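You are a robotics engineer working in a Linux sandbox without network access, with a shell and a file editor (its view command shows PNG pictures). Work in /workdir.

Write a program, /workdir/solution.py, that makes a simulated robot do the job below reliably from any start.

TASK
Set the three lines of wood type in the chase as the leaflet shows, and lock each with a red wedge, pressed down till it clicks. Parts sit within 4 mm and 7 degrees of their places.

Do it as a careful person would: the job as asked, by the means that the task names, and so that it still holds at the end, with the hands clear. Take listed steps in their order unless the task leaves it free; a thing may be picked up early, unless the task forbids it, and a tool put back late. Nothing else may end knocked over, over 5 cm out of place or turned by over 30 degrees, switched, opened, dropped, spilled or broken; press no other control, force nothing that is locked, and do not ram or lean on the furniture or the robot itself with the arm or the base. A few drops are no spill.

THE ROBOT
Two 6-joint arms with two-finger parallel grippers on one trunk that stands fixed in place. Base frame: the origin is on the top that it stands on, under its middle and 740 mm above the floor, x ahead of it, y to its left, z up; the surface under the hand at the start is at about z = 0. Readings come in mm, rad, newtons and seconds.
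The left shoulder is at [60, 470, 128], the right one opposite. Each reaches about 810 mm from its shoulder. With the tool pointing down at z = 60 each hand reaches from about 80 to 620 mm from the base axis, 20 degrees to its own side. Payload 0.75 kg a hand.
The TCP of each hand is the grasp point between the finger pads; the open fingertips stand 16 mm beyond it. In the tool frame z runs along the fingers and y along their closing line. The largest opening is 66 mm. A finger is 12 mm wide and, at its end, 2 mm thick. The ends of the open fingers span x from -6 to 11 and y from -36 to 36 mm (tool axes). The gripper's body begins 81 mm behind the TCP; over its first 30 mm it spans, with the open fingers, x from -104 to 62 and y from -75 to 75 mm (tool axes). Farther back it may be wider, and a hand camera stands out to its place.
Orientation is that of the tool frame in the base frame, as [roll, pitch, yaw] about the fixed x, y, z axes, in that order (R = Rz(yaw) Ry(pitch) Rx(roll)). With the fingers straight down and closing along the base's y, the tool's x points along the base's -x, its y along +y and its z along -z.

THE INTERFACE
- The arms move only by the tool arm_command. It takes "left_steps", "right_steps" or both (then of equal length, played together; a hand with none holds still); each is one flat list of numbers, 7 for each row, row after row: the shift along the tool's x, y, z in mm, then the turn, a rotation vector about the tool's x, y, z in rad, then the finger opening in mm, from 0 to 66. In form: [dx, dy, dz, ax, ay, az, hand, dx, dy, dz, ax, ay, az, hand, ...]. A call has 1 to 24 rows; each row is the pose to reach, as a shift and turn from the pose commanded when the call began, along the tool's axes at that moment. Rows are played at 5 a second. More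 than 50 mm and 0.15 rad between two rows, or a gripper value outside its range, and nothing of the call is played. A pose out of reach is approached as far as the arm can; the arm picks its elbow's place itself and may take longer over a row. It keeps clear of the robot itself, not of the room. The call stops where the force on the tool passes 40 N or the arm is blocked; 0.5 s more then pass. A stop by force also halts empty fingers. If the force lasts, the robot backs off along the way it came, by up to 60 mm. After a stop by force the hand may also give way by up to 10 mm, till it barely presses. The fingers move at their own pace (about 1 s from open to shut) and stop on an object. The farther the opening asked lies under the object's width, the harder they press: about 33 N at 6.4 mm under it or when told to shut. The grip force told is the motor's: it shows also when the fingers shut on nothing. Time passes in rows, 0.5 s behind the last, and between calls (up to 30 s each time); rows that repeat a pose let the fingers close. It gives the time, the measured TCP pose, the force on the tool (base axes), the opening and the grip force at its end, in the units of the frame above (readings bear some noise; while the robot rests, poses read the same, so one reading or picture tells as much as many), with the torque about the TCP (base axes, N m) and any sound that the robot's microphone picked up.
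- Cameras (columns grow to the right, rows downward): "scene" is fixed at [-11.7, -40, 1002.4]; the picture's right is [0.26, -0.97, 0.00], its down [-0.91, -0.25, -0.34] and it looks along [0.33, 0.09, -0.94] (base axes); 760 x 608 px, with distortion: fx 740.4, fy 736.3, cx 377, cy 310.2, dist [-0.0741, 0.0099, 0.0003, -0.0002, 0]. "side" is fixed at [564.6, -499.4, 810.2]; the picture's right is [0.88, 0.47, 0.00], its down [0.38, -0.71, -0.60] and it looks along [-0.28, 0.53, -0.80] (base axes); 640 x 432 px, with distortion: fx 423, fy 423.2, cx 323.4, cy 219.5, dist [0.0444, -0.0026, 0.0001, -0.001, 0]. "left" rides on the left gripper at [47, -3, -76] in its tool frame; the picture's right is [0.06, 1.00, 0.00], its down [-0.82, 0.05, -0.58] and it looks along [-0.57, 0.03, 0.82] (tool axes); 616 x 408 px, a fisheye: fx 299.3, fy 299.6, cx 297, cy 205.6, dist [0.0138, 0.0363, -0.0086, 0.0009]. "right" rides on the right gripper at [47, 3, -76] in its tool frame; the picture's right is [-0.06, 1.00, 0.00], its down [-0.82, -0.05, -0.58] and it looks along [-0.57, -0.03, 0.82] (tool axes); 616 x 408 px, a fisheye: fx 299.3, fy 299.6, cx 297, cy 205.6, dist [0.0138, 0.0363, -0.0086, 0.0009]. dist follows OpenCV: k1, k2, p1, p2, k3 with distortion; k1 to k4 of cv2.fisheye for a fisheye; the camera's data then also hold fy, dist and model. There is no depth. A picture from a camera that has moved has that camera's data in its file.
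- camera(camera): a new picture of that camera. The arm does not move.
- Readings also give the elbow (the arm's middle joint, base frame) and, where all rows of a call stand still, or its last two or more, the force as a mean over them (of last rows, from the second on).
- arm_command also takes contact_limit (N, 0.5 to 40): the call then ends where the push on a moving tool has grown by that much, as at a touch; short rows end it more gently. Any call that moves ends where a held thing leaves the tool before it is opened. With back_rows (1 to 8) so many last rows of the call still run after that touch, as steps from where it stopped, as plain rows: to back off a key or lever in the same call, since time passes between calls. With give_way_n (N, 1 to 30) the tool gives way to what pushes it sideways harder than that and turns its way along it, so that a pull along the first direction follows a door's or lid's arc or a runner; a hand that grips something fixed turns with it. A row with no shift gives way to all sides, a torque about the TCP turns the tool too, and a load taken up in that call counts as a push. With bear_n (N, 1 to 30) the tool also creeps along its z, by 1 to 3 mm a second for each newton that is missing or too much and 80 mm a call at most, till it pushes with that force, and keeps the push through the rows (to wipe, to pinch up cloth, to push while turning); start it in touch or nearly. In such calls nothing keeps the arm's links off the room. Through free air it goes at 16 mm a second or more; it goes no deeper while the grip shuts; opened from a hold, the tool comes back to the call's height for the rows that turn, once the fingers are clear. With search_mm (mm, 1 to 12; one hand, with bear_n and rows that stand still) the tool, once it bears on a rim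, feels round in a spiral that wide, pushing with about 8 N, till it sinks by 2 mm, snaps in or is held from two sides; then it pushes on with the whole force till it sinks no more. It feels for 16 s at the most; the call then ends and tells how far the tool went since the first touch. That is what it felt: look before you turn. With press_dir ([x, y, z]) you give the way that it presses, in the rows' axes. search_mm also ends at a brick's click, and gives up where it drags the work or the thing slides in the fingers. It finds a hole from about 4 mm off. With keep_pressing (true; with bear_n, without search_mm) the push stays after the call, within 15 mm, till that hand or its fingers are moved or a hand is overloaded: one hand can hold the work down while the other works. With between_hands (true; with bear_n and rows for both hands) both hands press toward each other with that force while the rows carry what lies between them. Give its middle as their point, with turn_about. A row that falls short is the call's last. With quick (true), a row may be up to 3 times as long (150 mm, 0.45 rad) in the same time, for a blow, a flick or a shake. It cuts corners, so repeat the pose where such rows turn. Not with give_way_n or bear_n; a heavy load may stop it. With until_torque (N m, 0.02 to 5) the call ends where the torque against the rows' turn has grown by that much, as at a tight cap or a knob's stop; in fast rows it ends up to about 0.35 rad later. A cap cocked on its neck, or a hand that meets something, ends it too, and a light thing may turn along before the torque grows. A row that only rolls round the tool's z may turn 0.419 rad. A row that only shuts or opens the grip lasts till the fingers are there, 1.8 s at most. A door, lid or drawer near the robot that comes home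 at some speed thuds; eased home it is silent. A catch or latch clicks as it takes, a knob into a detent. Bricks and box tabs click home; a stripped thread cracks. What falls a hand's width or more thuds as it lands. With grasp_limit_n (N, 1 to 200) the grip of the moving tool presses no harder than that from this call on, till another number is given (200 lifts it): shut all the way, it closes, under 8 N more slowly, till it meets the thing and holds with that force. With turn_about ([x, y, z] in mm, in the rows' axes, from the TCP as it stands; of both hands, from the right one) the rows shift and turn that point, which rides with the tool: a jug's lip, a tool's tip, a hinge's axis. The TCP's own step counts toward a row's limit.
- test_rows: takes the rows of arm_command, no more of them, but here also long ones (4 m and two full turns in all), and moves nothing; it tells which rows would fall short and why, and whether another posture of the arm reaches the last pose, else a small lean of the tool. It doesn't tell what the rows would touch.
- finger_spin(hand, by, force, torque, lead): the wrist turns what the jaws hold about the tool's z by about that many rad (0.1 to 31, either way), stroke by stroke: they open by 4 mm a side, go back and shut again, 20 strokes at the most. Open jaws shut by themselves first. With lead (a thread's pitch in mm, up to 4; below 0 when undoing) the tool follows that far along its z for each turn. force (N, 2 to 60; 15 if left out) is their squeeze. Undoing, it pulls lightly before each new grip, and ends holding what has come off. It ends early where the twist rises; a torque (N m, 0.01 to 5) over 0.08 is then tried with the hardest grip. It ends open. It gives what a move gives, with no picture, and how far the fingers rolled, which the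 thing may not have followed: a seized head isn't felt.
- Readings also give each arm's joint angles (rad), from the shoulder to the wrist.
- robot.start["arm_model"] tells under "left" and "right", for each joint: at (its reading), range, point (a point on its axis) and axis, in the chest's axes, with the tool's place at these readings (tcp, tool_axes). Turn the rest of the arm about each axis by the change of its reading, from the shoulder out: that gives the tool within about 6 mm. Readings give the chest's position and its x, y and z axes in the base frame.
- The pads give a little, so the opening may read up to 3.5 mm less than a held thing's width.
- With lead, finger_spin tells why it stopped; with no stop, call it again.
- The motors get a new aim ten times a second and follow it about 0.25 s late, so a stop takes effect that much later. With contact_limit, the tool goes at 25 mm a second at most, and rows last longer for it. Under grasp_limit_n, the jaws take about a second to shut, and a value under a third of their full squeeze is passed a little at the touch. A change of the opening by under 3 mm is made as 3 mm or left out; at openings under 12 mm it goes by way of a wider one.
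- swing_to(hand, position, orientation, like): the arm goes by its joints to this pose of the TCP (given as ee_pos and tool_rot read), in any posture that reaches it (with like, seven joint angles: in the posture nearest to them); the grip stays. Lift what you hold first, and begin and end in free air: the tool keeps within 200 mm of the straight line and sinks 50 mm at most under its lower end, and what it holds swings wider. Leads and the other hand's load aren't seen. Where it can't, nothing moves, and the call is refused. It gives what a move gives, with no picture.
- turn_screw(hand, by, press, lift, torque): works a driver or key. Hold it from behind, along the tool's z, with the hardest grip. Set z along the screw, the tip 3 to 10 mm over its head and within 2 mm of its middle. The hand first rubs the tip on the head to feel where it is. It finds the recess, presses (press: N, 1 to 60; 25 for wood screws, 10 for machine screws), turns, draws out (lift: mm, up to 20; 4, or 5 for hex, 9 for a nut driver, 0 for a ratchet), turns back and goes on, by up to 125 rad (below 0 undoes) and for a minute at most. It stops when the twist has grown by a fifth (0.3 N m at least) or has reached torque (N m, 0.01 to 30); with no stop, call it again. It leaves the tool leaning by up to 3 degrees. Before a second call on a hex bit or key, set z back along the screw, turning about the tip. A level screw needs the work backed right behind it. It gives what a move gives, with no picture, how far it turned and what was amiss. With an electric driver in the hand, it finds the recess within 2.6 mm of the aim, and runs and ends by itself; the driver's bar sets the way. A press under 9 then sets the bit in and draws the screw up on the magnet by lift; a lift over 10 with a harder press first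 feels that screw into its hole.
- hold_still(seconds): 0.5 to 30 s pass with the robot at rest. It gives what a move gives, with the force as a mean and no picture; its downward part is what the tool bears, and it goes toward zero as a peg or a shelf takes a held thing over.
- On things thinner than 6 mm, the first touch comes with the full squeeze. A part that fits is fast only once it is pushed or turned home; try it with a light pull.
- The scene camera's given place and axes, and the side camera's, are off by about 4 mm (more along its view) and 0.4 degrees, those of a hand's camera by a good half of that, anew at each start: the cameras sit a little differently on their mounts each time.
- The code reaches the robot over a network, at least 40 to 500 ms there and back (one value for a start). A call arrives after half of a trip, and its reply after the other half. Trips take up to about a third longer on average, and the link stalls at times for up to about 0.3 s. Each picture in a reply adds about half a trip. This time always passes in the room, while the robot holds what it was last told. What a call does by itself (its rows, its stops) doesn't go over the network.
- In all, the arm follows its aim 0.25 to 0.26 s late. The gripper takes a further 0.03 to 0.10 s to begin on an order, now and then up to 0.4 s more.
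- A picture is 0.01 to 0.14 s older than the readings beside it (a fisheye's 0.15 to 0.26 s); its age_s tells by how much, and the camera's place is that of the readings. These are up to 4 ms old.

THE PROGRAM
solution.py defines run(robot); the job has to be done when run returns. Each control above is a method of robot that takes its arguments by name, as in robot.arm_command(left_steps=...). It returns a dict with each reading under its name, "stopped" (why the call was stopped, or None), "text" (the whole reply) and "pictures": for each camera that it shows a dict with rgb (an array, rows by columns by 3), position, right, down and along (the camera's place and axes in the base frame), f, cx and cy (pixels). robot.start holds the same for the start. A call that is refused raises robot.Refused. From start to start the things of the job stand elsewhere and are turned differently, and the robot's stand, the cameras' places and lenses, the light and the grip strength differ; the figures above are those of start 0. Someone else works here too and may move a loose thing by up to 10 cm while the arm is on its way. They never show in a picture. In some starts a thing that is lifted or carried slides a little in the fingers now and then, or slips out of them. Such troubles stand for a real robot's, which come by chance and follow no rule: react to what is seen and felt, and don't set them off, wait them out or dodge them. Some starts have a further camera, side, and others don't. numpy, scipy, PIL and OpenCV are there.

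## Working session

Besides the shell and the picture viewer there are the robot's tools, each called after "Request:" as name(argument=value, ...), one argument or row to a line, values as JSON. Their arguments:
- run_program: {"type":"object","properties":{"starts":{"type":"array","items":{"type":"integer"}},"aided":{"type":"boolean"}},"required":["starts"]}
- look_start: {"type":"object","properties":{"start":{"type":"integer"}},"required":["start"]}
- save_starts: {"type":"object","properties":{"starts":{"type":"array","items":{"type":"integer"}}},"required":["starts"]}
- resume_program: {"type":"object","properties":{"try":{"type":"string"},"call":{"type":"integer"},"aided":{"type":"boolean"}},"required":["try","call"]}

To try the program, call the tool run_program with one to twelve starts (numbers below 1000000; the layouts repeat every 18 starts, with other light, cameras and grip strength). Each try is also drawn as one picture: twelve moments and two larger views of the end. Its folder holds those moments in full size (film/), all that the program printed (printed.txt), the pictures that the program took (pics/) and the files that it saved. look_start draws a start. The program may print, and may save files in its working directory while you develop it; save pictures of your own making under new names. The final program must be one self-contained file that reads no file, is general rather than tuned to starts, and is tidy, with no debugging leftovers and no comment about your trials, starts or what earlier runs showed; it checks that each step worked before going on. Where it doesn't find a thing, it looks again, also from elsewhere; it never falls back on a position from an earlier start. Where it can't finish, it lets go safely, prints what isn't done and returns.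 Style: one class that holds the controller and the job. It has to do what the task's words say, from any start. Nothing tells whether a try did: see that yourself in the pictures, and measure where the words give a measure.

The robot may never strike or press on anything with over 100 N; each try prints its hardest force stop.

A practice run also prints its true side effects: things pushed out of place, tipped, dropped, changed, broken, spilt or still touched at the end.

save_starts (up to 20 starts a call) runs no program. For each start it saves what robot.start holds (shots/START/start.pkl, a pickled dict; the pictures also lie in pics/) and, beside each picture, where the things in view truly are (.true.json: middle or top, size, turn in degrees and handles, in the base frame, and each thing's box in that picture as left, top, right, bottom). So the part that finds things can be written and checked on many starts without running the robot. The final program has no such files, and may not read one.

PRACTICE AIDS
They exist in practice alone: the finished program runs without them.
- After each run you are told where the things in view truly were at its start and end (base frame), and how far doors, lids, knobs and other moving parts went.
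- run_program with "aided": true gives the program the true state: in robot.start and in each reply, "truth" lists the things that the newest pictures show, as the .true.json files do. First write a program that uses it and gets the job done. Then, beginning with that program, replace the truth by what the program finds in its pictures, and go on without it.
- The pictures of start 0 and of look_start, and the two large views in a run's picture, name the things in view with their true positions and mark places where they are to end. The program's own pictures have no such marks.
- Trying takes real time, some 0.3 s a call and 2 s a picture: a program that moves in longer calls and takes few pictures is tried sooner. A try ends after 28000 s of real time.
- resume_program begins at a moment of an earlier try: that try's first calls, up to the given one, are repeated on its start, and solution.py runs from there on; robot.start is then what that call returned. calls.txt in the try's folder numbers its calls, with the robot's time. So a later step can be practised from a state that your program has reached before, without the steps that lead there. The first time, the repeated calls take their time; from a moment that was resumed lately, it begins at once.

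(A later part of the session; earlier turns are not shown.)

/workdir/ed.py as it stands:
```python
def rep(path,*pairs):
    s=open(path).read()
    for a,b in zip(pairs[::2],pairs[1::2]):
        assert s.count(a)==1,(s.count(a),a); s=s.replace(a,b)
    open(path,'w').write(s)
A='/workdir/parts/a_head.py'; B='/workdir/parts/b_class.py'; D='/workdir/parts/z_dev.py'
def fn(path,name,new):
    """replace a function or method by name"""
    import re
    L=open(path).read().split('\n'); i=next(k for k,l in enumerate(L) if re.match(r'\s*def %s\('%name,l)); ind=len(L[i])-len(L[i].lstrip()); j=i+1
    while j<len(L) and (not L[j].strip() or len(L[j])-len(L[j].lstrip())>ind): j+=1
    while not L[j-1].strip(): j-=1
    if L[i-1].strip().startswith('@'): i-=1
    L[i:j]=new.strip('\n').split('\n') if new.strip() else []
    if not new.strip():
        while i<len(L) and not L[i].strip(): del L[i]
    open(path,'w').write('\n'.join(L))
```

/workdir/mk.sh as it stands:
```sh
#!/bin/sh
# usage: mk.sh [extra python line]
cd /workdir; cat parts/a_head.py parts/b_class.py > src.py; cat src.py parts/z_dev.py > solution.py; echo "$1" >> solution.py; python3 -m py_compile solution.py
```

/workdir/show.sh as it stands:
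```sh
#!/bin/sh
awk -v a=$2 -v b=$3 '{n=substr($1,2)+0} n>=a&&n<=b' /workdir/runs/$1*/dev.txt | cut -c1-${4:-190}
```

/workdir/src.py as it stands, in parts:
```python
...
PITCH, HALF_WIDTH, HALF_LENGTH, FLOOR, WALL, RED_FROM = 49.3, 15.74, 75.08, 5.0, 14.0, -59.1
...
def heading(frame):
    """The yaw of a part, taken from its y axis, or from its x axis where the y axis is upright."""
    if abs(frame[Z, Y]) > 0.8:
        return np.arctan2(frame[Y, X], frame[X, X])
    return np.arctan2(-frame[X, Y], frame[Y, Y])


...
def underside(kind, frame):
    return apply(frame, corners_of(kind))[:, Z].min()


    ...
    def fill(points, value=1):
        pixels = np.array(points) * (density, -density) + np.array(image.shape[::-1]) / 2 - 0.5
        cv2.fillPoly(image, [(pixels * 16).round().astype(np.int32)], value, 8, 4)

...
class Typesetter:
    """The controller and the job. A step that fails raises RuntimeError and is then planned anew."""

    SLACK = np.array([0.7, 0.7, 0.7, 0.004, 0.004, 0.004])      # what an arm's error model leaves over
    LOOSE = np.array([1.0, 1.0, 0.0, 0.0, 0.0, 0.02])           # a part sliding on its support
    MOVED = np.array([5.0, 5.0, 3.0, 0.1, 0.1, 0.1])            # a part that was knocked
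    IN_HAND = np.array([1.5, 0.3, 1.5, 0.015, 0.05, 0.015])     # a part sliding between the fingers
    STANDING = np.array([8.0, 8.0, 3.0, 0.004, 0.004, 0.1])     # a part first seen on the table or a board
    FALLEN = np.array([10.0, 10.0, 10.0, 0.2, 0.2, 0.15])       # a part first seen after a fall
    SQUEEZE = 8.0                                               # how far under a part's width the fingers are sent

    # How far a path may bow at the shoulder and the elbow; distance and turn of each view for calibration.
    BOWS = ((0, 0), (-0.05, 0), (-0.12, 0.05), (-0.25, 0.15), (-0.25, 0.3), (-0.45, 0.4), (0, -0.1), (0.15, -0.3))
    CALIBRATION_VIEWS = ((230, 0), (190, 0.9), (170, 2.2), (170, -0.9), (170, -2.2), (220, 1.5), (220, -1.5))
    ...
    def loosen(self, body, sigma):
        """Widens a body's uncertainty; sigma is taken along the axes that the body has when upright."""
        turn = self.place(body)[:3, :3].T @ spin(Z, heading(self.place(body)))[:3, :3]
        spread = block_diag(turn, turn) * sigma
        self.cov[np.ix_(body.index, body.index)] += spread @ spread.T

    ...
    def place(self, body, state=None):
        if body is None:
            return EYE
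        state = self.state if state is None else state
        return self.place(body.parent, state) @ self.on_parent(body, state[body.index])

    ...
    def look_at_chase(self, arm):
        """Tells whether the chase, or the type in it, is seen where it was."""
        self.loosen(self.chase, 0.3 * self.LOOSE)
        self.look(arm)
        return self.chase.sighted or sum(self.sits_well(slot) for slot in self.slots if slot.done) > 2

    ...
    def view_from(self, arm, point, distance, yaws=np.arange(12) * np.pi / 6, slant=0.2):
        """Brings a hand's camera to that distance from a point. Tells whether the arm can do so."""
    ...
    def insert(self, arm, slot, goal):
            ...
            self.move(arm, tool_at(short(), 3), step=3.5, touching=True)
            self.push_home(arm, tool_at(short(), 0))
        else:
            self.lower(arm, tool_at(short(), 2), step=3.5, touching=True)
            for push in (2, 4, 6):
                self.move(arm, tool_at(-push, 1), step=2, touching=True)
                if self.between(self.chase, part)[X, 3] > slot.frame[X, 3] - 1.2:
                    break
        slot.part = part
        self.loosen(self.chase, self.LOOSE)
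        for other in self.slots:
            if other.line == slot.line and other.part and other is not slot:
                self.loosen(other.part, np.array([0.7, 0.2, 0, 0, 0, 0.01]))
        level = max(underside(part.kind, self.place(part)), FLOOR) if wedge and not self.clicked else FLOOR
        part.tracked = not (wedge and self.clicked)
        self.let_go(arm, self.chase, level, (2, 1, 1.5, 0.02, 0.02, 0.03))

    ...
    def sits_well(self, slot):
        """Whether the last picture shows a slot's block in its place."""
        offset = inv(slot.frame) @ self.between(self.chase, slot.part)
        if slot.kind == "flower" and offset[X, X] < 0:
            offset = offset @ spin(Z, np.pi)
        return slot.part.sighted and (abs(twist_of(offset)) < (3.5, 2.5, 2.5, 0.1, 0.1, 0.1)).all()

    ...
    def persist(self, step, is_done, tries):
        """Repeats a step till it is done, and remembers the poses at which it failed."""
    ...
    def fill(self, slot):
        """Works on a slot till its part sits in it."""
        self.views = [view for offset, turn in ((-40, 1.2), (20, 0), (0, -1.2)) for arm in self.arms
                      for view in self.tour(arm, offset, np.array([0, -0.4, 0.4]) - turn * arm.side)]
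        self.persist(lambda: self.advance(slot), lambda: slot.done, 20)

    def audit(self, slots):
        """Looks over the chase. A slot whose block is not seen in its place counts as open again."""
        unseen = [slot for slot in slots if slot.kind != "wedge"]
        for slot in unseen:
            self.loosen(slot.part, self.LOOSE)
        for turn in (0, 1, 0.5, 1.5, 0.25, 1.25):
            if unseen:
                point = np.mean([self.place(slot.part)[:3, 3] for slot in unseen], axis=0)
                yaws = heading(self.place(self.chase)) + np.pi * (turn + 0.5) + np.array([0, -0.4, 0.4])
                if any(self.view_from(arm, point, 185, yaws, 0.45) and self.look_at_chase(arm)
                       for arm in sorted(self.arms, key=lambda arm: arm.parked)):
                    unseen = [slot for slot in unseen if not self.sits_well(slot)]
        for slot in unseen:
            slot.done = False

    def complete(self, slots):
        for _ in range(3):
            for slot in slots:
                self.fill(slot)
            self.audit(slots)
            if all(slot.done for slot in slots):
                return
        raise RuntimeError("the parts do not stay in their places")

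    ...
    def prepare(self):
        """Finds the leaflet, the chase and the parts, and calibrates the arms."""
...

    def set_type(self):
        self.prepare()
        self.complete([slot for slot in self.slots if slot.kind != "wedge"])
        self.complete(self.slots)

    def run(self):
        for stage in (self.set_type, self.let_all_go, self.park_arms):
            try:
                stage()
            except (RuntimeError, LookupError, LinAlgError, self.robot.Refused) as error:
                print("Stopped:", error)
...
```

View /workdir/tmp/ends027.png

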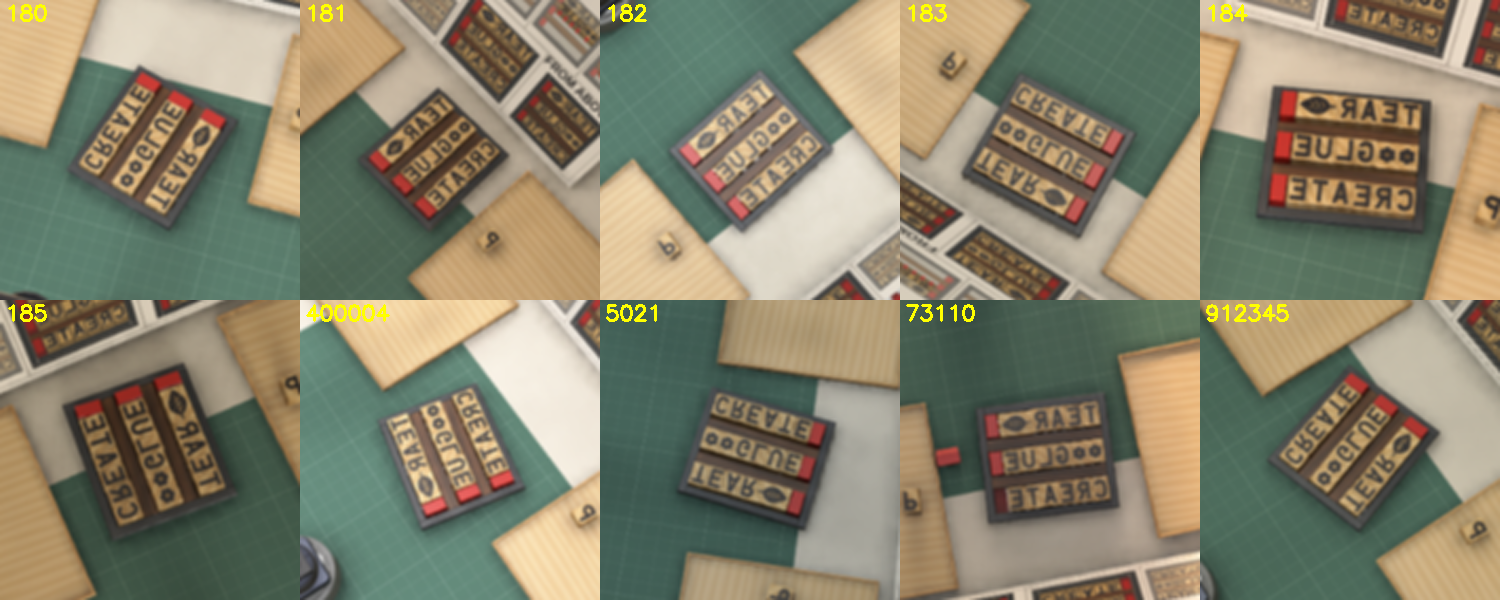

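Request:
run_program(
  starts=[73110,20011,31234,48765,55020,61999,87431,123457,250250,333338],
)

```text
start 73110: the program ran to its end; ended at 1923 s after 867 calls; force stops 0; side effects: none; picture: runs/029_start73110/film.png
truly, at the start (base frame, mm): type chase middle [351.0, 47.0, 7.0], turned 85.0 degrees; letter t block middle [461.0, -209.0, 18.0], turned -84.0 degrees; letter e block middle [332.0, 282.0, 18.0], turned 100.0 degrees; letter a block middle [294.0, -180.0, 18.0], turned -12.0 degrees; letter r block middle [364.0, 381.0, 18.0], turned -82.0 degrees; leaf ornament middle [288.0, 379.0, 18.0], turned -5.0 degrees; flower ornament middle [406.0, -204.0, 18.0], turned -26.0 degrees; letter g block middle [375.0, 255.0, 18.0], turned 5.0 degrees; letter l block middle [281.0, 265.0, 18.0], turned -90.0 degrees; letter u block middle [340.0, -201.0, 18.0], turned 108.0 degrees; letter e block middle [265.0, -128.0, 18.0], turned 57.0 degrees; letter c block middle [450.0, -318.0, 18.0], turned -161.0 degrees; letter r block middle [288.0, -241.0, 18.0], turned 11.0 degrees; letter e block middle [434.0, 319.0, 18.0], turned 41.0 degrees; letter a block middle [434.0, 240.0, 18.0], turned -71.0 degrees; letter t block middle [305.0, 204.0, 18.0], turned 118.0 degrees
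truly, at the end (base frame, mm): type chase middle [350.0, 45.0, 7.0], turned 85.0 degrees; letter t block middle [397.0, 17.0, 17.0], turned 85.0 degrees; letter e block middle [347.0, -1.0, 17.0], turned 85.0 degrees; letter a block middle [400.0, 39.0, 17.0], turned 85.0 degrees; letter r block middle [301.0, 47.0, 17.0], turned 86.0 degrees; leaf ornament middle [298.0, 14.0, 17.0], turned 86.0 degrees; flower ornament middle [355.0, 98.0, 17.0], turned 85.0 degrees; letter g block middle [352.0, 65.0, 17.0], turned 85.0 degrees; letter l block middle [350.0, 43.0, 17.0], turned 85.0 degrees; letter u block middle [348.0, 21.0, 17.0], turned 85.0 degrees; letter e block middle [395.0, -6.0, 17.0], turned 85.0 degrees; letter c block middle [404.0, 105.0, 17.0], turned 85.0 degrees; letter r block middle [403.0, 83.0, 17.0], turned 85.0 degrees; letter e block middle [305.0, 91.0, 17.0], turned 85.0 degrees; letter a block middle [303.0, 69.0, 17.0], turned 85.0 degrees; letter t block middle [307.0, 113.0, 17.0], turned 85.0 degrees
[867 1922s] END done 19 cpu 126 troubles 0

start 20011: the program ran to its end; ended at 1065 s after 539 calls; force stops 0; side effects: none; picture: runs/029_start20011/film.png
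truly, at the start (base frame, mm): type chase middle [306.0, 34.0, 7.0], turned 54.0 degrees; letter t block middle [434.0, -198.0, 18.0], turned -97.0 degrees; letter e block middle [414.0, 398.0, 18.0], turned 85.0 degrees; letter a block middle [364.0, -193.0, 18.0], turned -98.0 degrees; letter r block middle [464.0, 188.0, 18.0], turned 87.0 degrees; leaf ornament middle [288.0, 380.0, 18.0], turned -5.0 degrees; flower ornament middle [347.0, -282.0, 18.0], turned -132.0 degrees; letter g block middle [431.0, 325.0, 18.0], turned -92.0 degrees; letter l block middle [324.0, 248.0, 18.0], turned 36.0 degrees; letter u block middle [318.0, -200.0, 18.0], turned -14.0 degrees; letter e block middle [432.0, -242.0, 18.0], turned 179.0 degrees; letter c block middle [434.0, -309.0, 18.0], turned -84.0 degrees; letter r block middle [283.0, -252.0, 18.0], turned -62.0 degrees; letter e block middle [285.0, 314.0, 18.0], turned 163.0 degrees; letter a block middle [378.0, 204.0, 18.0], turned -176.0 degrees; letter t block middle [386.0, 278.0, 18.0], turned 82.0 degrees
truly, at the end (base frame, mm): type chase middle [306.0, 34.0, 7.0], turned 54.0 degrees; letter t block middle [332.0, -15.0, 17.0], turned 53.0 degrees; letter e block middle [291.0, 98.0, 17.0], turned 54.0 degrees; letter a block middle [345.0, 4.0, 17.0], turned 53.0 degrees; letter r block middle [265.0, 62.0, 17.0], turned 54.0 degrees; leaf ornament middle [245.0, 35.0, 17.0], turned 54.0 degrees; flower ornament middle [338.0, 77.0, 17.0], turned -126.0 degrees; letter g block middle [318.0, 50.0, 17.0], turned 54.0 degrees; letter l block middle [305.0, 33.0, 17.0], turned 54.0 degrees; letter u block middle [292.0, 15.0, 17.0], turned 54.0 degrees; letter e block middle [318.0, -32.0, 17.0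], turned 53.0 degrees; letter c block middle [384.0, 57.0, 17.0], turned 54.0 degrees; letter r block middle [371.0, 39.0, 17.0], turned 53.0 degrees; letter e block middle [358.0, 21.0, 17.0], turned 53.0 degrees; letter a block middle [278.0, 79.0, 17.0], turned 54.0 degrees; letter t block middle [305.0, 115.0, 17.0], turned 54.0 degrees
[539 1065s] END done 19 cpu 82 troubles 0

start 31234: the program ran to its end; ended at 1093 s after 550 calls; force stops 0; side effects: none; picture: runs/029_start31234/film.png
truly, at the start (base frame, mm): type chase middle [375.0, 20.0, 7.0], turned -81.0 degrees; letter t block middle [253.0, -324.0, 18.0], turned 152.0 degrees; letter e block middle [349.0, 364.0, 18.0], turned -44.0 degrees; letter a block middle [426.0, -333.0, 18.0], turned 151.0 degrees; letter r block middle [399.0, 334.0, 18.0], turned -175.0 degrees; leaf ornament middle [288.0, 380.0, 18.0], turned -5.0 degrees; flower ornament middle [346.0, -257.0, 18.0], turned 6.0 degrees; letter g block middle [506.0, 288.0, 12.0], turned 7.0 degrees; letter l block middle [289.0, 214.0, 18.0], turned 127.0 degrees; letter u block middle [274.0, -262.0, 18.0], turned -136.0 degrees; letter e block middle [422.0, -260.0, 18.0], turned -87.0 degrees; letter c block middle [410.0, -157.0, 18.0], turned -48.0 degrees; letter r block middle [280.0, -136.0, 18.0], turned -89.0 degrees; letter e block middle [313.0, 265.0, 18.0], turned 165.0 degrees; letter a block middle [452.0, 261.0, 18.0], turned 130.0 degrees; letter t block middle [460.0, 357.0, 18.0], turned 1.0 degrees
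truly, at the end (base frame, mm): type chase middle [376.0, 20.0, 7.0], turned -81.0 degrees; letter t block middle [434.0, -35.0, 17.0], turned -81.0 degrees; letter e block middle [319.0, 58.0, 17.0], turned -81.0 degrees; letter a block middle [428.0, 9.0, 17.0], turned -81.0 degrees; letter r block middle [424.0, 30.0, 17.0], turned -81.0 degrees; leaf ornament middle [419.0, 63.0, 17.0], turned -81.0 degrees; flower ornament middle [384.0, -32.0, 17.0], turned -81.0 degrees; letter g block middle [379.0, 1.0, 17.0], turned -81.0 degrees; letter l block middle [375.0, 23.0, 17.0], turned -81.0 degrees; letter u block middle [372.0, 44.0, 17.0], turned -81.0 degrees; letter e block middle [330.0, -7.0, 17.0], turned -81.0 degrees; letter c block middle [337.0, -51.0, 17.0], turned -81.0 degrees; letter r block middle [334.0, -29.0, 17.0], turned -81.0 degrees; letter e block middle [369.0, 66.0, 17.0], turned -81.0 degrees; letter a block middle [327.0, 15.0, 17.0], turned -81.0 degrees; letter t block middle [324.0, 36.0, 17.0], turned -81.0 degrees
[550 1093s] END done 19 cpu 88 troubles 1

start 48765: the program ran to its end; ended at 1184 s after 567 calls; force stops 0; side effects: none; picture: runs/029_start48765/film.png
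truly, at the start (base frame, mm): type chase middle [393.0, -68.0, 7.0], turned -86.0 degrees; letter t block middle [434.0, -298.0, 18.0], turned -97.0 degrees; letter e block middle [437.0, 279.0, 18.0], turned -90.0 degrees; letter a block middle [410.0, -252.0, 18.0], turned 8.0 degrees; letter r block middle [392.0, 275.0, 18.0], turned 137.0 degrees; leaf ornament middle [288.0, 279.0, 18.0], turned -5.0 degrees; flower ornament middle [289.0, -269.0, 18.0], turned -56.0 degrees; letter g block middle [461.0, 229.0, 18.0], turned 132.0 degrees; letter l block middle [301.0, 229.0, 18.0], turned -119.0 degrees; letter u block middle [307.0, -424.0, 18.0], turned 30.0 degrees; letter e block middle [404.0, -462.0, 12.0], turned 92.0 degrees; letter c block middle [347.0, -354.0, 18.0], turned -83.0 degrees; letter r block middle [425.0, -354.0, 18.0], turned 178.0 degrees; letter e block middle [337.0, 100.0, 18.0], turned -153.0 degrees; letter a block middle [283.0, 172.0, 18.0], turned -82.0 degrees; letter t block middle [455.0, 182.0, 18.0], turned 99.0 degrees
truly, at the end (base frame, mm): type chase middle [393.0, -68.0, 7.0], turned -86.0 degrees; letter t block middle [447.0, -129.0, 17.0], turned -86.0 degrees; letter e block middle [345.0, -92.0, 17.0], turned -86.0 degrees; letter a block middle [444.0, -85.0, 17.0], turned -86.0 degrees; letter r block middle [346.0, -114.0, 17.0], turned -86.0 degrees; leaf ornament middle [441.0, -30.0, 17.0], turned -86.0 degrees; flower ornament middle [397.0, -121.0, 17.0], turned 94.0 degrees; letter g block middle [395.0, -88.0, 17.0], turned -86.0 degrees; letter l block middle [393.0, -66.0, 17.0], turned -86.0 degrees; letter u block middle [391.0, -44.0, 17.0], turned -86.0 degrees; letter e block middle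 [390.0, -22.0, 17.0], turned -85.0 degrees; letter c block middle [348.0, -136.0, 17.0], turned -86.0 degrees; letter r block middle [442.0, -63.0, 17.0], turned -86.0 degrees; letter e block middle [341.0, -26.0, 17.0], turned -86.0 degrees; letter a block middle [344.0, -70.0, 17.0], turned -86.0 degrees; letter t block middle [343.0, -48.0, 17.0], turned -86.0 degrees
[567 1184s] END done 19 cpu 99 troubles 0

start 55020: the program ran to its end; ended at 1074 s after 521 calls; force stops 0; side effects: none; picture: runs/029_start55020/film.png
truly, at the start (base frame, mm): type chase middle [351.0, 47.0, 7.0], turned 85.0 degrees; letter t block middle [462.0, -209.0, 18.0], turned -84.0 degrees; letter e block middle [332.0, 282.0, 18.0], turned 100.0 degrees; letter a block middle [294.0, -180.0, 18.0], turned -12.0 degrees; letter r block middle [364.0, 381.0, 18.0], turned -82.0 degrees; leaf ornament middle [288.0, 380.0, 18.0], turned -5.0 degrees; flower ornament middle [407.0, -204.0, 18.0], turned -25.0 degrees; letter g block middle [375.0, 255.0, 18.0], turned 5.0 degrees; letter l block middle [281.0, 265.0, 18.0], turned -90.0 degrees; letter u block middle [341.0, -201.0, 18.0], turned 109.0 degrees; letter e block middle [265.0, -128.0, 18.0], turned 57.0 degrees; letter c block middle [450.0, -318.0, 18.0], turned -161.0 degrees; letter r block middle [289.0, -241.0, 18.0], turned 11.0 degrees; letter e block middle [434.0, 319.0, 18.0], turned 41.0 degrees; letter a block middle [434.0, 240.0, 18.0], turned -71.0 degrees; letter t block middle [305.0, 204.0, 18.0], turned 118.0 degrees
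truly, at the end (base frame, mm): type chase middle [351.0, 47.0, 7.0], turned 85.0 degrees; letter t block middle [398.0, 19.0, 17.0], turned 85.0 degrees; letter e block middle [306.0, 93.0, 17.0], turned 85.0 degrees; letter a block middle [400.0, 41.0, 17.0], turned 85.0 degrees; letter r block middle [301.0, 49.0, 17.0], turned 85.0 degrees; leaf ornament middle [299.0, 16.0, 17.0], turned 85.0 degrees; flower ornament middle [356.0, 100.0, 17.0], turned 85.0 degrees; letter g block middle [352.0, 67.0, 17.0], turned 85.0 degrees; letter l block middle [351.0, 45.0, 17.0], turned 85.0 degrees; letter u block middle [349.0, 23.0, 17.0], turned 85.0 degrees; letter e block middle [402.0, 63.0, 17.0], turned 85.0 degrees; letter c block middle [406.0, 106.0, 17.0], turned 85.0 degrees; letter r block middle [404.0, 85.0, 17.0], turned 85.0 degrees; letter e block middle [396.0, -3.0, 17.0], turned 85.0 degrees; letter a block middle [303.0, 71.0, 17.0], turned 85.0 degrees; letter t block middle [307.0, 115.0, 17.0], turned 85.0 degrees
[521 1074s] END done 19 cpu 83 troubles 1

start 61999: the program ran to its end; ended at 1023 s after 493 calls; force stops 0; side effects: none; picture: runs/029_start61999/film.png
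truly, at the start (base frame, mm): type chase middle [328.0, -42.0, 7.0], turned -87.0 degrees; letter t block middle [261.0, -435.0, 18.0], turned -135.0 degrees; letter e block middle [391.0, 161.0, 18.0], turned 127.0 degrees; letter a block middle [374.0, -303.0, 18.0], turned 165.0 degrees; letter r block middle [343.0, 298.0, 18.0], turned -62.0 degrees; leaf ornament middle [367.0, 94.0, 18.0], turned 172.0 degrees; flower ornament middle [367.0, -385.0, 18.0], turned -75.0 degrees; letter g block middle [452.0, 242.0, 18.0], turned 57.0 degrees; letter l block middle [305.0, 89.0, 18.0], turned 103.0 degrees; letter u block middle [440.0, -278.0, 18.0], turned 134.0 degrees; letter e block middle [439.0, -331.0, 18.0], turned 2.0 degrees; letter c block middle [436.0, -412.0, 18.0], turned -82.0 degrees; letter r block middle [259.0, -259.0, 18.0], turned 46.0 degrees; letter e block middle [277.0, 129.0, 18.0], turned -84.0 degrees; letter a block middle [456.0, 160.0, 18.0], turned -100.0 degrees; letter t block middle [327.0, 169.0, 18.0], turned 76.0 degrees
truly, at the end (base frame, mm): type chase middle [328.0, -43.0, 7.0], turned -87.0 degrees; letter t block middle [380.0, -104.0, 17.0], turned -87.0 degrees; letter e block middle [277.0, 1.0, 17.0], turned -87.0 degrees; letter a block middle [378.0, -60.0, 17.0], turned -87.0 degrees; letter r block middle [281.0, -87.0, 17.0], turned -87.0 degrees; leaf ornament middle [376.0, -5.0, 17.0], turned -87.0 degrees; flower ornament middle [331.0, -96.0, 17.0], turned 93.0 degrees; letter g block middle [330.0, -63.0, 17.0], turned -87.0 degrees; letter l block middle [328.0, -41.0, 17.0], turned -87.0 degrees; letter u block middle [326.0, -19.0, 17.0], turned -87.0 degrees; letter e block middle [279.0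, -65.0, 17.0], turned -87.0 degrees; letter c block middle [282.0, -109.0, 17.0], turned -87.0 degrees; letter r block middle [377.0, -38.0, 17.0], turned -87.0 degrees; letter e block middle [326.0, 3.0, 17.0], turned -87.0 degrees; letter a block middle [279.0, -43.0, 17.0], turned -87.0 degrees; letter t block middle [278.0, -21.0, 17.0], turned -87.0 degrees
[493 1023s] END done 19 cpu 76 troubles 0

start 87431: the program ran to its end; ended at 1375 s after 580 calls; force stops 0; side effects: none; picture: runs/029_start87431/film.png
truly, at the start (base frame, mm): type chase middle [364.0, -56.0, 7.0], turned 176.0 degrees; letter t block middle [373.0, -283.0, 18.0], turned -75.0 degrees; letter e block middle [461.0, 251.0, 18.0], turned 70.0 degrees; letter a block middle [304.0, -342.0, 18.0], turned 148.0 degrees; letter r block middle [299.0, 221.0, 18.0], turned -42.0 degrees; leaf ornament middle [288.0, 280.0, 18.0], turned -5.0 degrees; flower ornament middle [289.0, -294.0, 18.0], turned -1.0 degrees; letter g block middle [384.0, 180.0, 18.0], turned -69.0 degrees; letter l block middle [328.0, 167.0, 18.0], turned -142.0 degrees; letter u block middle [433.0, -239.0, 18.0], turned -93.0 degrees; letter e block middle [300.0, -411.0, 18.0], turned 168.0 degrees; letter c block middle [432.0, -351.0, 18.0], turned -118.0 degrees; letter r block middle [303.0, -239.0, 18.0], turned 170.0 degrees; letter e block middle [261.0, 92.0, 18.0], turned 163.0 degrees; letter a block middle [431.0, 167.0, 18.0], turned -99.0 degrees; letter t block middle [303.0, 112.0, 18.0], turned -90.0 degrees
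truly, at the end (base frame, mm): type chase middle [364.0, -56.0, 7.0], turned 176.0 degrees; letter t block middle [297.0, -101.0, 17.0], turned 176.0 degrees; letter e block middle [348.0, -5.0, 17.0], turned 176.0 degrees; letter a block middle [341.0, -104.0, 17.0], turned 176.0 degrees; letter r block middle [326.0, -4.0, 17.0], turned 176.0 degrees; leaf ornament middle [396.0, -107.0, 17.0], turned 176.0 degrees; flower ornament middle [312.0, -52.0, 17.0], turned 176.0 degrees; letter g block middle [345.0, -54.0, 17.0], turned 176.0 degrees; letter l block middle [367.0, -55.0, 17.0], turned 176.0 degrees; letter u block middle [389.0, -57.0, 17.0], turned 176.0 degrees; letter e block middle [412.0, -59.0, 17.0], turned 176.0 degrees; letter c block middle [304.0, -2.0, 17.0], turned 176.0 degrees; letter r block middle [363.0, -105.0, 17.0], turned 176.0 degrees; letter e block middle [414.0, -9.0, 17.0], turned 176.0 degrees; letter a block middle [370.0, -6.0, 17.0], turned 176.0 degrees; letter t block middle [392.0, -8.0, 17.0], turned 176.0 degrees
[580 1375s] END done 19 cpu 113 troubles 3

start 123457: the program ran to its end; ended at 1032 s after 503 calls; force stops 0; side effects: none; picture: runs/029_start123457/film.png
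truly, at the start (base frame, mm): type chase middle [306.0, 34.0, 7.0], turned 54.0 degrees; letter t block middle [434.0, -198.0, 18.0], turned -97.0 degrees; letter e block middle [414.0, 398.0, 18.0], turned 85.0 degrees; letter a block middle [363.0, -194.0, 18.0], turned -98.0 degrees; letter r block middle [464.0, 188.0, 18.0], turned 87.0 degrees; leaf ornament middle [288.0, 379.0, 18.0], turned -5.0 degrees; flower ornament middle [347.0, -282.0, 18.0], turned -132.0 degrees; letter g block middle [431.0, 325.0, 18.0], turned -92.0 degrees; letter l block middle [324.0, 248.0, 18.0], turned 36.0 degrees; letter u block middle [318.0, -200.0, 18.0], turned -14.0 degrees; letter e block middle [432.0, -242.0, 18.0], turned 179.0 degrees; letter c block middle [434.0, -309.0, 18.0], turned -84.0 degrees; letter r block middle [283.0, -252.0, 18.0], turned -62.0 degrees; letter e block middle [285.0, 314.0, 18.0], turned 163.0 degrees; letter a block middle [378.0, 204.0, 18.0], turned -176.0 degrees; letter t block middle [386.0, 278.0, 18.0], turned 82.0 degrees
truly, at the end (base frame, mm): type chase middle [306.0, 34.0, 7.0], turned 54.0 degrees; letter t block middle [331.0, -14.0, 17.0], turned 53.0 degrees; letter e block middle [291.0, 98.0, 17.0], turned 54.0 degrees; letter a block middle [344.0, 4.0, 17.0], turned 54.0 degrees; letter r block middle [265.0, 62.0, 17.0], turned 54.0 degrees; leaf ornament middle [245.0, 35.0, 17.0], turned 54.0 degrees; flower ornament middle [337.0, 77.0, 17.0], turned -126.0 degrees; letter g block middle [318.0, 50.0, 17.0], turned 54.0 degrees; letter l block middle [304.0, 33.0, 17.0], turned 54.0 degrees; letter u block middle [292.0, 15.0, 17.0], turned 54.0 degrees; letter e block middle [319.0, -32.0, 17.0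], turned 53.0 degrees; letter c block middle [384.0, 56.0, 17.0], turned 54.0 degrees; letter r block middle [371.0, 39.0, 17.0], turned 54.0 degrees; letter e block middle [357.0, 21.0, 17.0], turned 54.0 degrees; letter a block middle [278.0, 80.0, 17.0], turned 54.0 degrees; letter t block middle [304.0, 115.0, 17.0], turned 54.0 degrees
[503 1032s] END done 19 cpu 84 troubles 0

start 250250: the program ran to its end; ended at 1228 s after 555 calls; force stops 0; side effects: none; picture: runs/029_start250250/film.png
truly, at the start (base frame, mm): type chase middle [338.0, -63.0, 7.0], turned 70.0 degrees; letter t block middle [299.0, -352.0, 18.0], turned 124.0 degrees; letter e block middle [457.0, 286.0, 18.0], turned 78.0 degrees; letter a block middle [395.0, -293.0, 18.0], turned 157.0 degrees; letter r block middle [364.0, 281.0, 18.0], turned -82.0 degrees; leaf ornament middle [288.0, 279.0, 18.0], turned -5.0 degrees; flower ornament middle [359.0, -356.0, 18.0], turned 9.0 degrees; letter g block middle [329.0, 143.0, 18.0], turned 34.0 degrees; letter l block middle [440.0, 220.0, 18.0], turned 151.0 degrees; letter u block middle [433.0, -239.0, 18.0], turned -94.0 degrees; letter e block middle [456.0, -299.0, 18.0], turned 44.0 degrees; letter c block middle [258.0, -417.0, 18.0], turned -2.0 degrees; letter r block middle [258.0, -224.0, 18.0], turned 162.0 degrees; letter e block middle [277.0, 91.0, 18.0], turned 81.0 degrees; letter a block middle [423.0, 123.0, 18.0], turned 104.0 degrees; letter t block middle [334.0, 93.0, 18.0], turned 23.0 degrees
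truly, at the end (base frame, mm): type chase middle [338.0, -62.0, 7.0], turned 70.0 degrees; letter t block middle [377.0, -102.0, 17.0], turned 70.0 degrees; letter e block middle [306.0, -6.0, 17.0], turned 70.0 degrees; letter a block middle [299.0, -27.0, 17.0], turned 70.0 degrees; letter r block middle [399.0, -40.0, 17.0], turned 70.0 degrees; leaf ornament middle [280.0, -79.0, 17.0], turned 70.0 degrees; flower ornament middle [356.0, -12.0, 17.0], turned 70.0 degrees; letter g block middle [344.0, -44.0, 17.0], turned 70.0 degrees; letter l block middle [337.0, -64.0, 17.0], turned 70.0 degrees; letter u block middle [331.0, -85.0, 17.0], turned 70.0 degrees; letter e block middle [392.0, -60.0, 17.0], turned 70.0 degrees; letter c block middle [407.0, -19.0, 17.0], turned 70.0 degrees; letter r block middle [291.0, -48.0, 17.0], turned 70.0 degrees; letter e block middle [370.0, -123.0, 17.0], turned 71.0 degrees; letter a block middle [384.0, -81.0, 17.0], turned 70.0 degrees; letter t block middle [313.0, 14.0, 17.0], turned 70.0 degrees
[555 1228s] END done 19 cpu 81 troubles 0

start 333338: the program ran to its end; ended at 1132 s after 555 calls; force stops 0; side effects: none; picture: runs/029_start333338/film.png
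truly, at the start (base frame, mm): type chase middle [338.0, -63.0, 7.0], turned 70.0 degrees; letter t block middle [299.0, -352.0, 18.0], turned 124.0 degrees; letter e block middle [457.0, 286.0, 18.0], turned 78.0 degrees; letter a block middle [395.0, -293.0, 18.0], turned 157.0 degrees; letter r block middle [364.0, 281.0, 18.0], turned -82.0 degrees; leaf ornament middle [288.0, 280.0, 18.0], turned -5.0 degrees; flower ornament middle [359.0, -355.0, 18.0], turned 9.0 degrees; letter g block middle [329.0, 143.0, 18.0], turned 34.0 degrees; letter l block middle [440.0, 220.0, 18.0], turned 151.0 degrees; letter u block middle [433.0, -239.0, 18.0], turned -93.0 degrees; letter e block middle [456.0, -299.0, 18.0], turned 44.0 degrees; letter c block middle [258.0, -417.0, 18.0], turned -2.0 degrees; letter r block middle [258.0, -224.0, 18.0], turned 162.0 degrees; letter e block middle [277.0, 91.0, 18.0], turned 82.0 degrees; letter a block middle [423.0, 123.0, 18.0], turned 104.0 degrees; letter t block middle [334.0, 93.0, 18.0], turned 23.0 degrees
truly, at the end (base frame, mm): type chase middle [338.0, -62.0, 7.0], turned 70.0 degrees; letter t block middle [377.0, -102.0, 17.0], turned 71.0 degrees; letter e block middle [306.0, -6.0, 17.0], turned 70.0 degrees; letter a block middle [299.0, -27.0, 17.0], turned 70.0 degrees; letter r block middle [399.0, -39.0, 17.0], turned 70.0 degrees; leaf ornament middle [280.0, -79.0, 17.0], turned 70.0 degrees; flower ornament middle [356.0, -13.0, 17.0], turned 70.0 degrees; letter g block middle [345.0, -44.0, 17.0], turned 70.0 degrees; letter l block middle [338.0, -65.0, 17.0], turned 70.0 degrees; letter u block middle [331.0, -86.0, 17.0], turned 70.0 degrees; letter e block middle [392.0, -61.0,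 17.0], turned 70.0 degrees; letter c block middle [407.0, -19.0, 17.0], turned 70.0 degrees; letter r block middle [292.0, -48.0, 17.0], turned 70.0 degrees; letter e block middle [370.0, -123.0, 17.0], turned 71.0 degrees; letter a block middle [385.0, -81.0, 17.0], turned 70.0 degrees; letter t block middle [313.0, 15.0, 17.0], turned 70.0 degrees
[555 1132s] END done 19 cpu 91 troubles 0
```

```bash
cd /workdir; grep -E "FILL|  pick|put_down|AUDIT|audited" runs/029_start73110/dev.txt | cut -c1-70 | sed 's/  */ /g; s/up 1.0 lean/l/' | tr '\n' ';' | cut -c1-4200; echo; grep -h " XX " runs/029*/dev.txt | cut -c1-130
```

```text
[79 200s] FILL 1 T;[79 200s] pick left T [311. 196. 17.] l 0;[94 229s] FILL 1 E;[94 229s] pick left E [443. 311. 17.] l 0;[111 263s] FILL 1 A;[111 263s] pick left A [441. 231. 17.] l 0;[128 301s] FILL 1 R;[128 301s] pick left R [373. 374. 18.] l 0;[146 342s] FILL 1 leaf;[146 342s] pick left leaf [296. 373. 17.] l 0;[163 378s] FILL 2 flower;[163 378s] pick right flower [ 409. -216. 17.] l 20;[183 428s] FILL 2 G;[183 428s] pick left G [339. 217. 17.] l 0;[202 471s] FILL 2 L;[202 471s] pick left L [288. 258. 17.] l 0;[218 505s] FILL 2 U;[218 505s] pick right U [ 342. -213. 18.] l 0;[237 542s] FILL 2 E;[237 542s] pick left E [339. 274. 18.] l 0;[257 582s] FILL 3 C;[257 582s] pick right C [ 451. -331. 17.] l 0;[263 600s] put_down [230. 46. 12.] l 0;[272 616s] pick left C [233. 47. 12.] l 0;[291 656s] FILL 3 R;[291 656s] pick right R [ 289. -252. 18.] l 20;[314 710s] FILL 3 E;[314 710s] pick right E [ 349. -328. 17.] l 20;[331 744s] FILL 3 A;[331 744s] pick right A [ 296. -191. 17.] l 10;[350 793s] FILL 3 T;[350 793s] pick right T [ 464. -222. 17.] l 10;[368 833s] FILL 3 E;[368 833s] pick right E [ 267. -138. 17.] l 0;[385 866s] AUDIT;[393 892s] audited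 [] T[ 0.2 2.1 -0.4] E[-0.1 2.2 -0.2] A[-0.2 1.9 ;[393 892s] FILL 1 wedge;[400 911s] pick left wedge [475. 190. 14.] up 0.0 lean 50;[406 932s] put_down [418. 253. 16.] l 40;[415 950s] pick left wedge [418. 251. 16.] l 0;[435 990s] FILL 2 wedge;[442 1011s] pick right wedge [ 280. -313. 14.] up 0.0 lean 40;[448 1031s] put_down [ 359. -298. 16.] l 50;[457 1049s] pick right wedge [ 357. -299. 16.] l 0;[477 1085s] FILL 3 wedge;[483 1102s] pick left wedge [294. 315. 16.] l 10;[522 1168s] AUDIT;[540 1226s] audited ['T', 'E', 'A', 'R', 'leaf', 'L'] T[ 0.5 3. -0.5;[540 1226s] FILL 1 T;[540 1226s] pick right wedge [301. -24. 15.] l 0;[546 1244s] put_down [ 290. -164. 16.] l 0;[556 1260s] pick left leaf [302. 8. 16.] l 0;[563 1284s] put_down [321. 220. 18.] l 1;[572 1302s] pick left R [305. 40. 16.] l 0;[578 1322s] put_down [418. 253. 18.] l 0;[587 1339s] pick left A [307. 62. 16.] l 0;[592 1353s] put_down [198. 190. 12.] l 0;[601 1372s] pick left E [309. 83. 16.] l 0;[605 1383s] put_down [198. 246. 12.] l 0;[614 1401s] pick left T [311. 106. 16.] l 0;[630 1430s] FILL 1 E;[630 1430s] pick left E [200. 245. 12.] l 0;[647 1464s] FILL 1 A;[647 1464s] pick left A [199. 189. 12.] l 1;[663 1496s] FILL 1 R;[663 1496s] pick left R [417. 251. 18.] l 0;[680 1531s] FILL 1 leaf;[680 1531s] pick left leaf [320. 218. 17.] l 1;[698 1572s] FILL 2 L;[698 1572s] pick right wedge [348. -31. 15.] l 0;[705 1591s] put_down [ 345. -214. 16.] l 0;[715 1608s] pick left E [350. -9. 17.] l 0;[721 1626s] put_down [321. 220. 18.] l 0;[730 1642s] pick left U [352. 12. 16.] l 0;[735 1656s] put_down [418. 253. 18.] l 1;[744 1672s] pick left L [354. 35. 17.] l 0;[761 1707s] FILL 2 U;[761 1707s] pick left U [418. 251. 18.] l 0;[779 1745s] FILL 2 E;[779 1745s] pick left E [320. 218. 18.] l 0;[796 1779s] FILL 1 wedge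;[802 1798s] pick right wedge [ 345. -212. 16.] l 0;[835 1849s] FILL 2 wedge;[840 1862s] pick right wedge [ 290. -159. 16.] l 0;[859 1895s] AUDIT;[865 1914s] audited [] T[ 0.2 0.3 -0.6] E[-0.2 0.8 -0.5] A[-0.6 0.5;

[253 507s]    XX pick the E is not where it was
[247 520s]    XX pick the E is not where it was
[175 435s]    XX pick the leaf is not where it was
[179 449s]    XX pick the leaf is not where it was
[390 913s]    XX lower the left hand met something on its way down
```

```bash
cd /workdir; grep -E "placed" runs/029_start73110/dev.txt | head -19 | cut -c1-62 | sed 's/  */ /g' | tr '\n' ';'; echo; grep audited runs/029_start73110/dev.txt | head -2 | sed 's/  */ /g' | cut -c1-420; ./show.sh 029_start73110 385 393 120 | grep look; ./show.sh 029_start73110 522 540 120 | grep look; python3 - <<'EOF'
import re,glob,numpy as np
for d in sorted(glob.glob('/workdir/runs/0[12][89]*/dev.txt')):
    v=[[float(x) for x in m.split()] for l in open(d) if 'audited' in l for m in re.findall(r'(?<!wedg)[A-Zfr]\[([-\d. ]+)\]',l)]
    if v and abs(np.array(v)).max()>1.6: print(d.split('/')[-2],abs(np.array(v)).max(0))
EOF
```

```text
[94 229s] placed T [ 0.8 -0.2 -0.2 0. -0.2 0.5] True chas;[111 263s] placed E [-0.3 0.4 -0.5 0.1 0.5 -0.9] True cha;[128 301s] placed A [-1.1 0.1 -0.8 -0.2 0.4 0.1] True cha;[146 342s] placed R [-1.5 0.4 -0.9 -0.3 0.4 0.3] True cha;[163 378s] placed leaf [-0.2 0.5 0.5 -0.3 0.5 0.3] True ;[183 428s] placed flower [-0.7 -0.7 0.5 0. 0.6 0.2] Tru;[202 471s] placed G [-1.3 0.3 0.5 -0.6 0.7 1. ] True cha;[218 505s] placed L [-0.7 0.5 -0. -0.3 0.3 0.4] True cha;[237 542s] placed U [-0.6 -0.4 0.2 -0.3 0.2 0.5] True cha;[257 582s] placed E [-1.4 0. 0.1 0.1 -0.2 -0.2] True cha;[291 656s] placed C [ 0.2 0.3 0.5 0.2 0.3 -0.4] True cha;[314 710s] placed R [-0.3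 -0.5 -0.5 -0.1 -0.2 -0.4] True cha;[331 744s] placed E [-0.7 -0.8 -0.1 -0. 0.5 0.3] True cha;[350 793s] placed A [-1.6 -0.9 -0.1 0.1 0.3 0.5] True cha;[368 833s] placed T [-3.5 -0.2 0.5 0.7 -0.1 -0.2] True cha;[385 866s] placed E [-1.9 -0.4 -0.6 0.1 0.9 -0.3] True cha;[435 990s] placed wedge [-0.3 1.2 0. 0.1 0.1 0. ] Fals;[477 1085s] placed wedge [-1.9 1.6 0. 0. 0.1 -0.1] Fal;[511 1153s] placed wedge [-2. 0.2 1.6 -0.4 0.9 0.4] Fal;
[393 892s] audited [] T[ 0.2 2.1 -0.4] E[-0.1 2.2 -0.2] A[-0.2 1.9 0. ] R[ 0. 2.2 -0.2] leaf[-0.2 1.8 -0.2] flower[-0.2 0.9 -0.4] G[-0.4 1.6 -0.1] L[-0.2 2.1 -0. ] U[-1.2 1.5 -0.1] E[-1.1 1.2 0.2] C[ 0.1 1.9 -0.3] R[-0. 1.2 -0.2] E[-0.1 0.9 -0.1] A[-0. 0.7 0.1] T[0.5 1.1 1.5] E[-2.2 0.2 -0.7]
[540 1226s] audited ['T', 'E', 'A', 'R', 'leaf', 'L'] T[ 0.5 3. -0.5] E[ 0. 3.1 -0.3] A[-0.1 2.8 -0.1] R[ 0. 3.2 -0.2] leaf[-0.3 2.8 -0.1] flower[ 0. 1.4 -0.4] G[-0.1 2.3 -0.2] L[ 0.1 2.7 -0.1] U[-0.5 2.4 -0.1] E[-0.4 2.4 0.1] C[ 0.3 2.1 -0.1] R[-0. 1.4 -0.1] E[-0. 1.3 -0. ] A[-1.4 0.7 -0.2] T[0. 1.4 0.5] E[-0.4 2.5 0.4] wedge[-0.3 1.2 0. ] wedge[-1.9 1.6 0. ] wedge[-0.5 0.6 0.4]
[385 866s]     look r chase REAECTwEl miss: dtool [-0.4  0.3  0.2  0.   0.1 -0.1] 
[390 883s]     look l chase RAEUfCTLEAERlG miss: dtool [-2.   0.1  1.1 -0.1  0.  -0.1] 
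[393 892s]     look l chase REAEUfTLTAERlG miss: dtool [-0.2  0.1  1.1  0.2 -0.2 -0. ] 
[522 1168s]     look l chase REAEfCTw miss:w dtool [-0.1 -0.1 -0.1  0.2  0.1  0. ] 
[526 1183s]     look l chase RAEUfCTLEAERlG miss: dtool [-0.8 -0.6  1.1 -0.1 -0.3 -0.1] 
[529 1192s]     look l chase REAEUTLTEAERG miss: dtool [ 0.7 -0.2 -1.   0.2  0.2  0. ] 
[531 1197s]     look l  EAUfCTLTEAERlG miss: dtool [ 0.3 -0.5  0.3  0.1  0.   0.2] 
[534 1206s]     look l chase REUfCLTEAERlGw miss:ww dtool [-0.2  0.3  0.7  0.5 -0.2 -0.1] 
[537 1217s]     look l  RAEUfCLTEAERlG miss: dtool [ 0.   0.2  0.   0.1 -0.2  0.1] 
[540 1226s]     look l  RAEfCTLTAERlG miss:w dtool [-0.  -0.4 -0.2  0.  -0.1 -0.2] 
018_start152 [0.8 2.1 1.3]
018_start156 [1.2 2.  0.5]
029_start250250 [1.3 1.8 1. ]
029_start333338 [1.  2.3 0.5]
029_start55020 [0.8 2.1 0.7]
029_start73110 [2.5 3.2 1.5]
029_start87431 [3.  1.5 0.8]
```

```bash
cd /workdir; cat > tmp/e45.py <<'EOF'
from ed import *
rep(B,'''    MOVED = np''','''    IN_LINE = np.array([0.7, 0.2, 0.0, 0.0, 0.0, 0.01])         # a block sliding in its channel
    MOVED = np''',
'''self.loosen(other.part, np.array([0.7, 0.2, 0, 0, 0, 0.01]))''','''self.loosen(other.part, self.IN_LINE)''',
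'''        """Whether the last picture shows a slot's block in its place."""''',
'''        """Whether the last picture shows a slot's block in its place. On the floor, the walls centre it."""''',
'''(3.5, 2.5, 2.5, 0.1, 0.1, 0.1)''','''(3.5, 5, 2.5, 0.1, 0.1, 0.1)''',
'''        slot.part = part
        self.loosen(self.chase, self.LOOSE)''','''        slot.part, slot.done = part, wedge and self.clicked
        self.loosen(self.chase, self.LOOSE)''',
'''        level = max(underside(part.kind, self.place(part)), FLOOR) if wedge and not self.clicked else FLOOR
        part.tracked = not (wedge and self.clicked)
''','''        level = max(underside(part.kind, self.place(part)), FLOOR) if wedge and not slot.done else FLOOR
        part.tracked = not slot.done
''')
fn(B,'audit','''
    def audit(self, slots):
        """Looks over blocks in the chase. A slot whose block is not seen in its place counts as open again."""
        def look_over():
            point = np.mean([self.place(slot.part)[:3, 3] for slot in unseen], axis=0)
            yaws = heading(self.place(self.chase)) + np.pi * turns.pop(0) + np.array([0, -0.4, 0.4])
            if any(self.view_from(arm, point, 185, yaws, 0.45) and self.look_at_chase(arm)
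                   for arm in sorted(self.arms, key=lambda arm: arm.parked)):
                unseen[:] = [slot for slot in unseen if not self.sits_well(slot)]

        unseen, turns = list(slots), [0.5, 1.5, 1, 0, 0.75, 1.75]
        for slot in slots:
            self.loosen(slot.part, self.IN_LINE)
        self.persist(look_over, lambda: not (unseen and turns), len(turns))
        for slot in unseen:
            slot.done = False
''')
fn(B,'set_type','''
    def set_type(self):
        """Sets the lines and then locks them. A locked line is looked over, but never opened again."""
        blocks = [slot for slot in self.slots if slot.kind != "wedge"]
        self.prepare()
        self.complete(blocks)
        for wedge in self.slots[len(blocks):]:
            self.fill(wedge)
        self.audit(blocks)
''')
rep(B,'''    def complete(self, slots):
''','''    def complete(self, slots):
        """Fills slots with blocks till a look over them finds all in place."""
''','the parts do not stay in their places','the blocks do not stay in their places')
EOF
PYTHONPATH=. python3 tmp/e45.py; ./mk.sh ""; awk 'length>120' src.py; ./show.sh 029_start87431 170 182 140 | grep -v travel;  ./show.sh 029_start87431 378 412 120 | grep -v travel; grep audited runs/029_start87431/dev.txt | head -1 | sed 's/  */ /g' | cut -c1-380
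```

```text
[170 419s]    forget wedge [395. 101.  11.]
[170 419s]     look l chase l miss: dtool [ 0.2 -0.3  0.  -0.   0.1 -0. ] 
[170 419s]   pick right leaf [243.  38.  12.] up 1.0 lean 0
[175 435s]     look r chase  miss:l dtool [ 2.8  0.6 -1.3 -0.1 -0.1  0.1] 
[175 435s]    forget leaf [243.  38.  12.]
[175 435s]    XX pick the leaf is not where it was
[175 435s]   lost [243.  38.  12.]
[175 435s]   pick left leaf [391. 499.  17.] up 1.0 lean 0
[179 449s]     look l   miss: dtool [-0.  0.  0.  0.  0. -0.] 
[179 449s]    XX pick the leaf is not where it was
[182 458s]   fallen leaf [179.1   8.   25.2] [-0.  0.  1.] leaf [179.5   8.   15. ]
[182 458s]     look l chase TEELTGwl miss:A dtool [-0.5  0.8  0.  -0.1 -0.  -0. ] 
[182 458s]   pick right leaf [180.   8.  15.] up 1.0 lean 10
[378 887s]     move T err [-1.3  0.2  2.3] F [  7.1 -12.5  -0.7] w 28.7
[381 891s]     move  err [-0.6  1.5  2.4] F [-0.5  1.1 -4.4] w 37.8
[382 891s]     look l chase CETRAElw miss: dtool [-0.1 -0.1 -0.3  0.  -0.1  0. ] 
[382 891s]   placed T [-1.4  0.1 -0.3  0.2  0.2  0.3] True chase [367.7 -55.2] 175.7
[382 891s] FILL 3 E
[382 891s]   pick left E [264.  94.  17.] up 1.0 lean 10
[384 898s]     look l chase E miss: dtool [ 0.5 -2.3  0.7  0.2 -0.1 -0. ] 
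[385 900s]     move  err [-0.6 -0.4  0.5] F [ 0.  -1.3  3.1] w 41.6
[386 902s]   held w 28.7 [1.3 0.  0.2 0.  0.1 0. ]
[389 909s]     look l chase CERAE miss: dtool [-0.8  0.1  0.   0.1 -0.1 -0.2] ('hand', array([-0.3,  0. ,  0. ,  0.1,  0
[390 913s]     move  err [-0.8  0.1  7.1] F [  8.7 -12.1   1. ] w 28.7
[390 913s]    XX lower the left hand met something on its way down
[390 913s]   put_down [316. 141.  18.] up 1.0 lean 10
[394 925s]     look l  CER miss: dtool [-0.1  0.1  0.4 -0.2 -0.   0. ] ('hand', array([-0.1, -0. , -0. , -0. ,  0.4,  0.
[395 928s]     move  err [ 0.6 -0.   0.5] F [0.9 0.5 2.8] w 28.7
[396 929s]     move T err [0.3 0.2 2.3] F [ 2.2 -0.7 12.7] w 28.7
[399 934s]     move  err [-0.1  0.1 -1.4] F [-1.1 -0.3 -4.4] w 37.8
[400 934s]     look l  E miss: dtool [ 0.   0.  -0.1 -0.  -0.  -0. ] 
[400 934s]   pick left E [317. 141.  18.] up 1.0 lean 20
[403 944s]     look l  CER miss: dtool [ 0.5  0.8 -0.5 -0.2  0.1 -0.2] 
[404 948s]     move  err [ 0.6  0.7 -0.5] F [ 1.2 -0.9  1.6] w 41.6
[405 950s]   held w 28.7 [-0.7 -0.   1.6 -0.  -0.4  0. ]
[408 961s]     look l chase UEETlw miss: dtool [ 0.2 -0.4 -0.2 -0.3 -0.1  0. ] ('hand', array([ 0.3,  0. ,  0.5,  0.2,  
[409 964s]     move  err [ 0.6  0.7 -1.5] F [-0.3 -2.1  2.8] w 28.7
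[410 964s]     look l  UEETl miss:w dtool [-0.  -0.  -0.1  0.  -0.   0. ] ('hand', array([ 0.3,  0. ,  0.1,  0.1, -0.2, 
[411 966s]     move  err [ 0.3  1.7 -4.3] F [-4.8  7.5 -0.4] w 28.7
[412 968s]     move  err [-0.6 -0.2 -0.2] F [ 1.4 -2.4 -2.8] w 28.7
[424 994s] audited [] T[ 0.3 0.3 -0.4] E[ 0. -0.1 -0.5] A[0. 0.1 0. ] R[ 0.4 0.7 -0.2] leaf[-0.2 -0.3 -0.5] flower[-0.1 -0.4 -0.8] G[-0.2 -0.2 -0.6] L[-0.2 -0.4 -0.2] U[-0.3 0.3 -0. ] E[-3. 0.1 -0.3] C[ 0.1 -0.3 -0.5] R[-0. -0.2 -0.6] E[-0.2 -0.9 -0.6] A[-0.3 -1.5 -0.2] T[-0.2 -1. -0. ] E[-1.2 -0.7 0.1]
```

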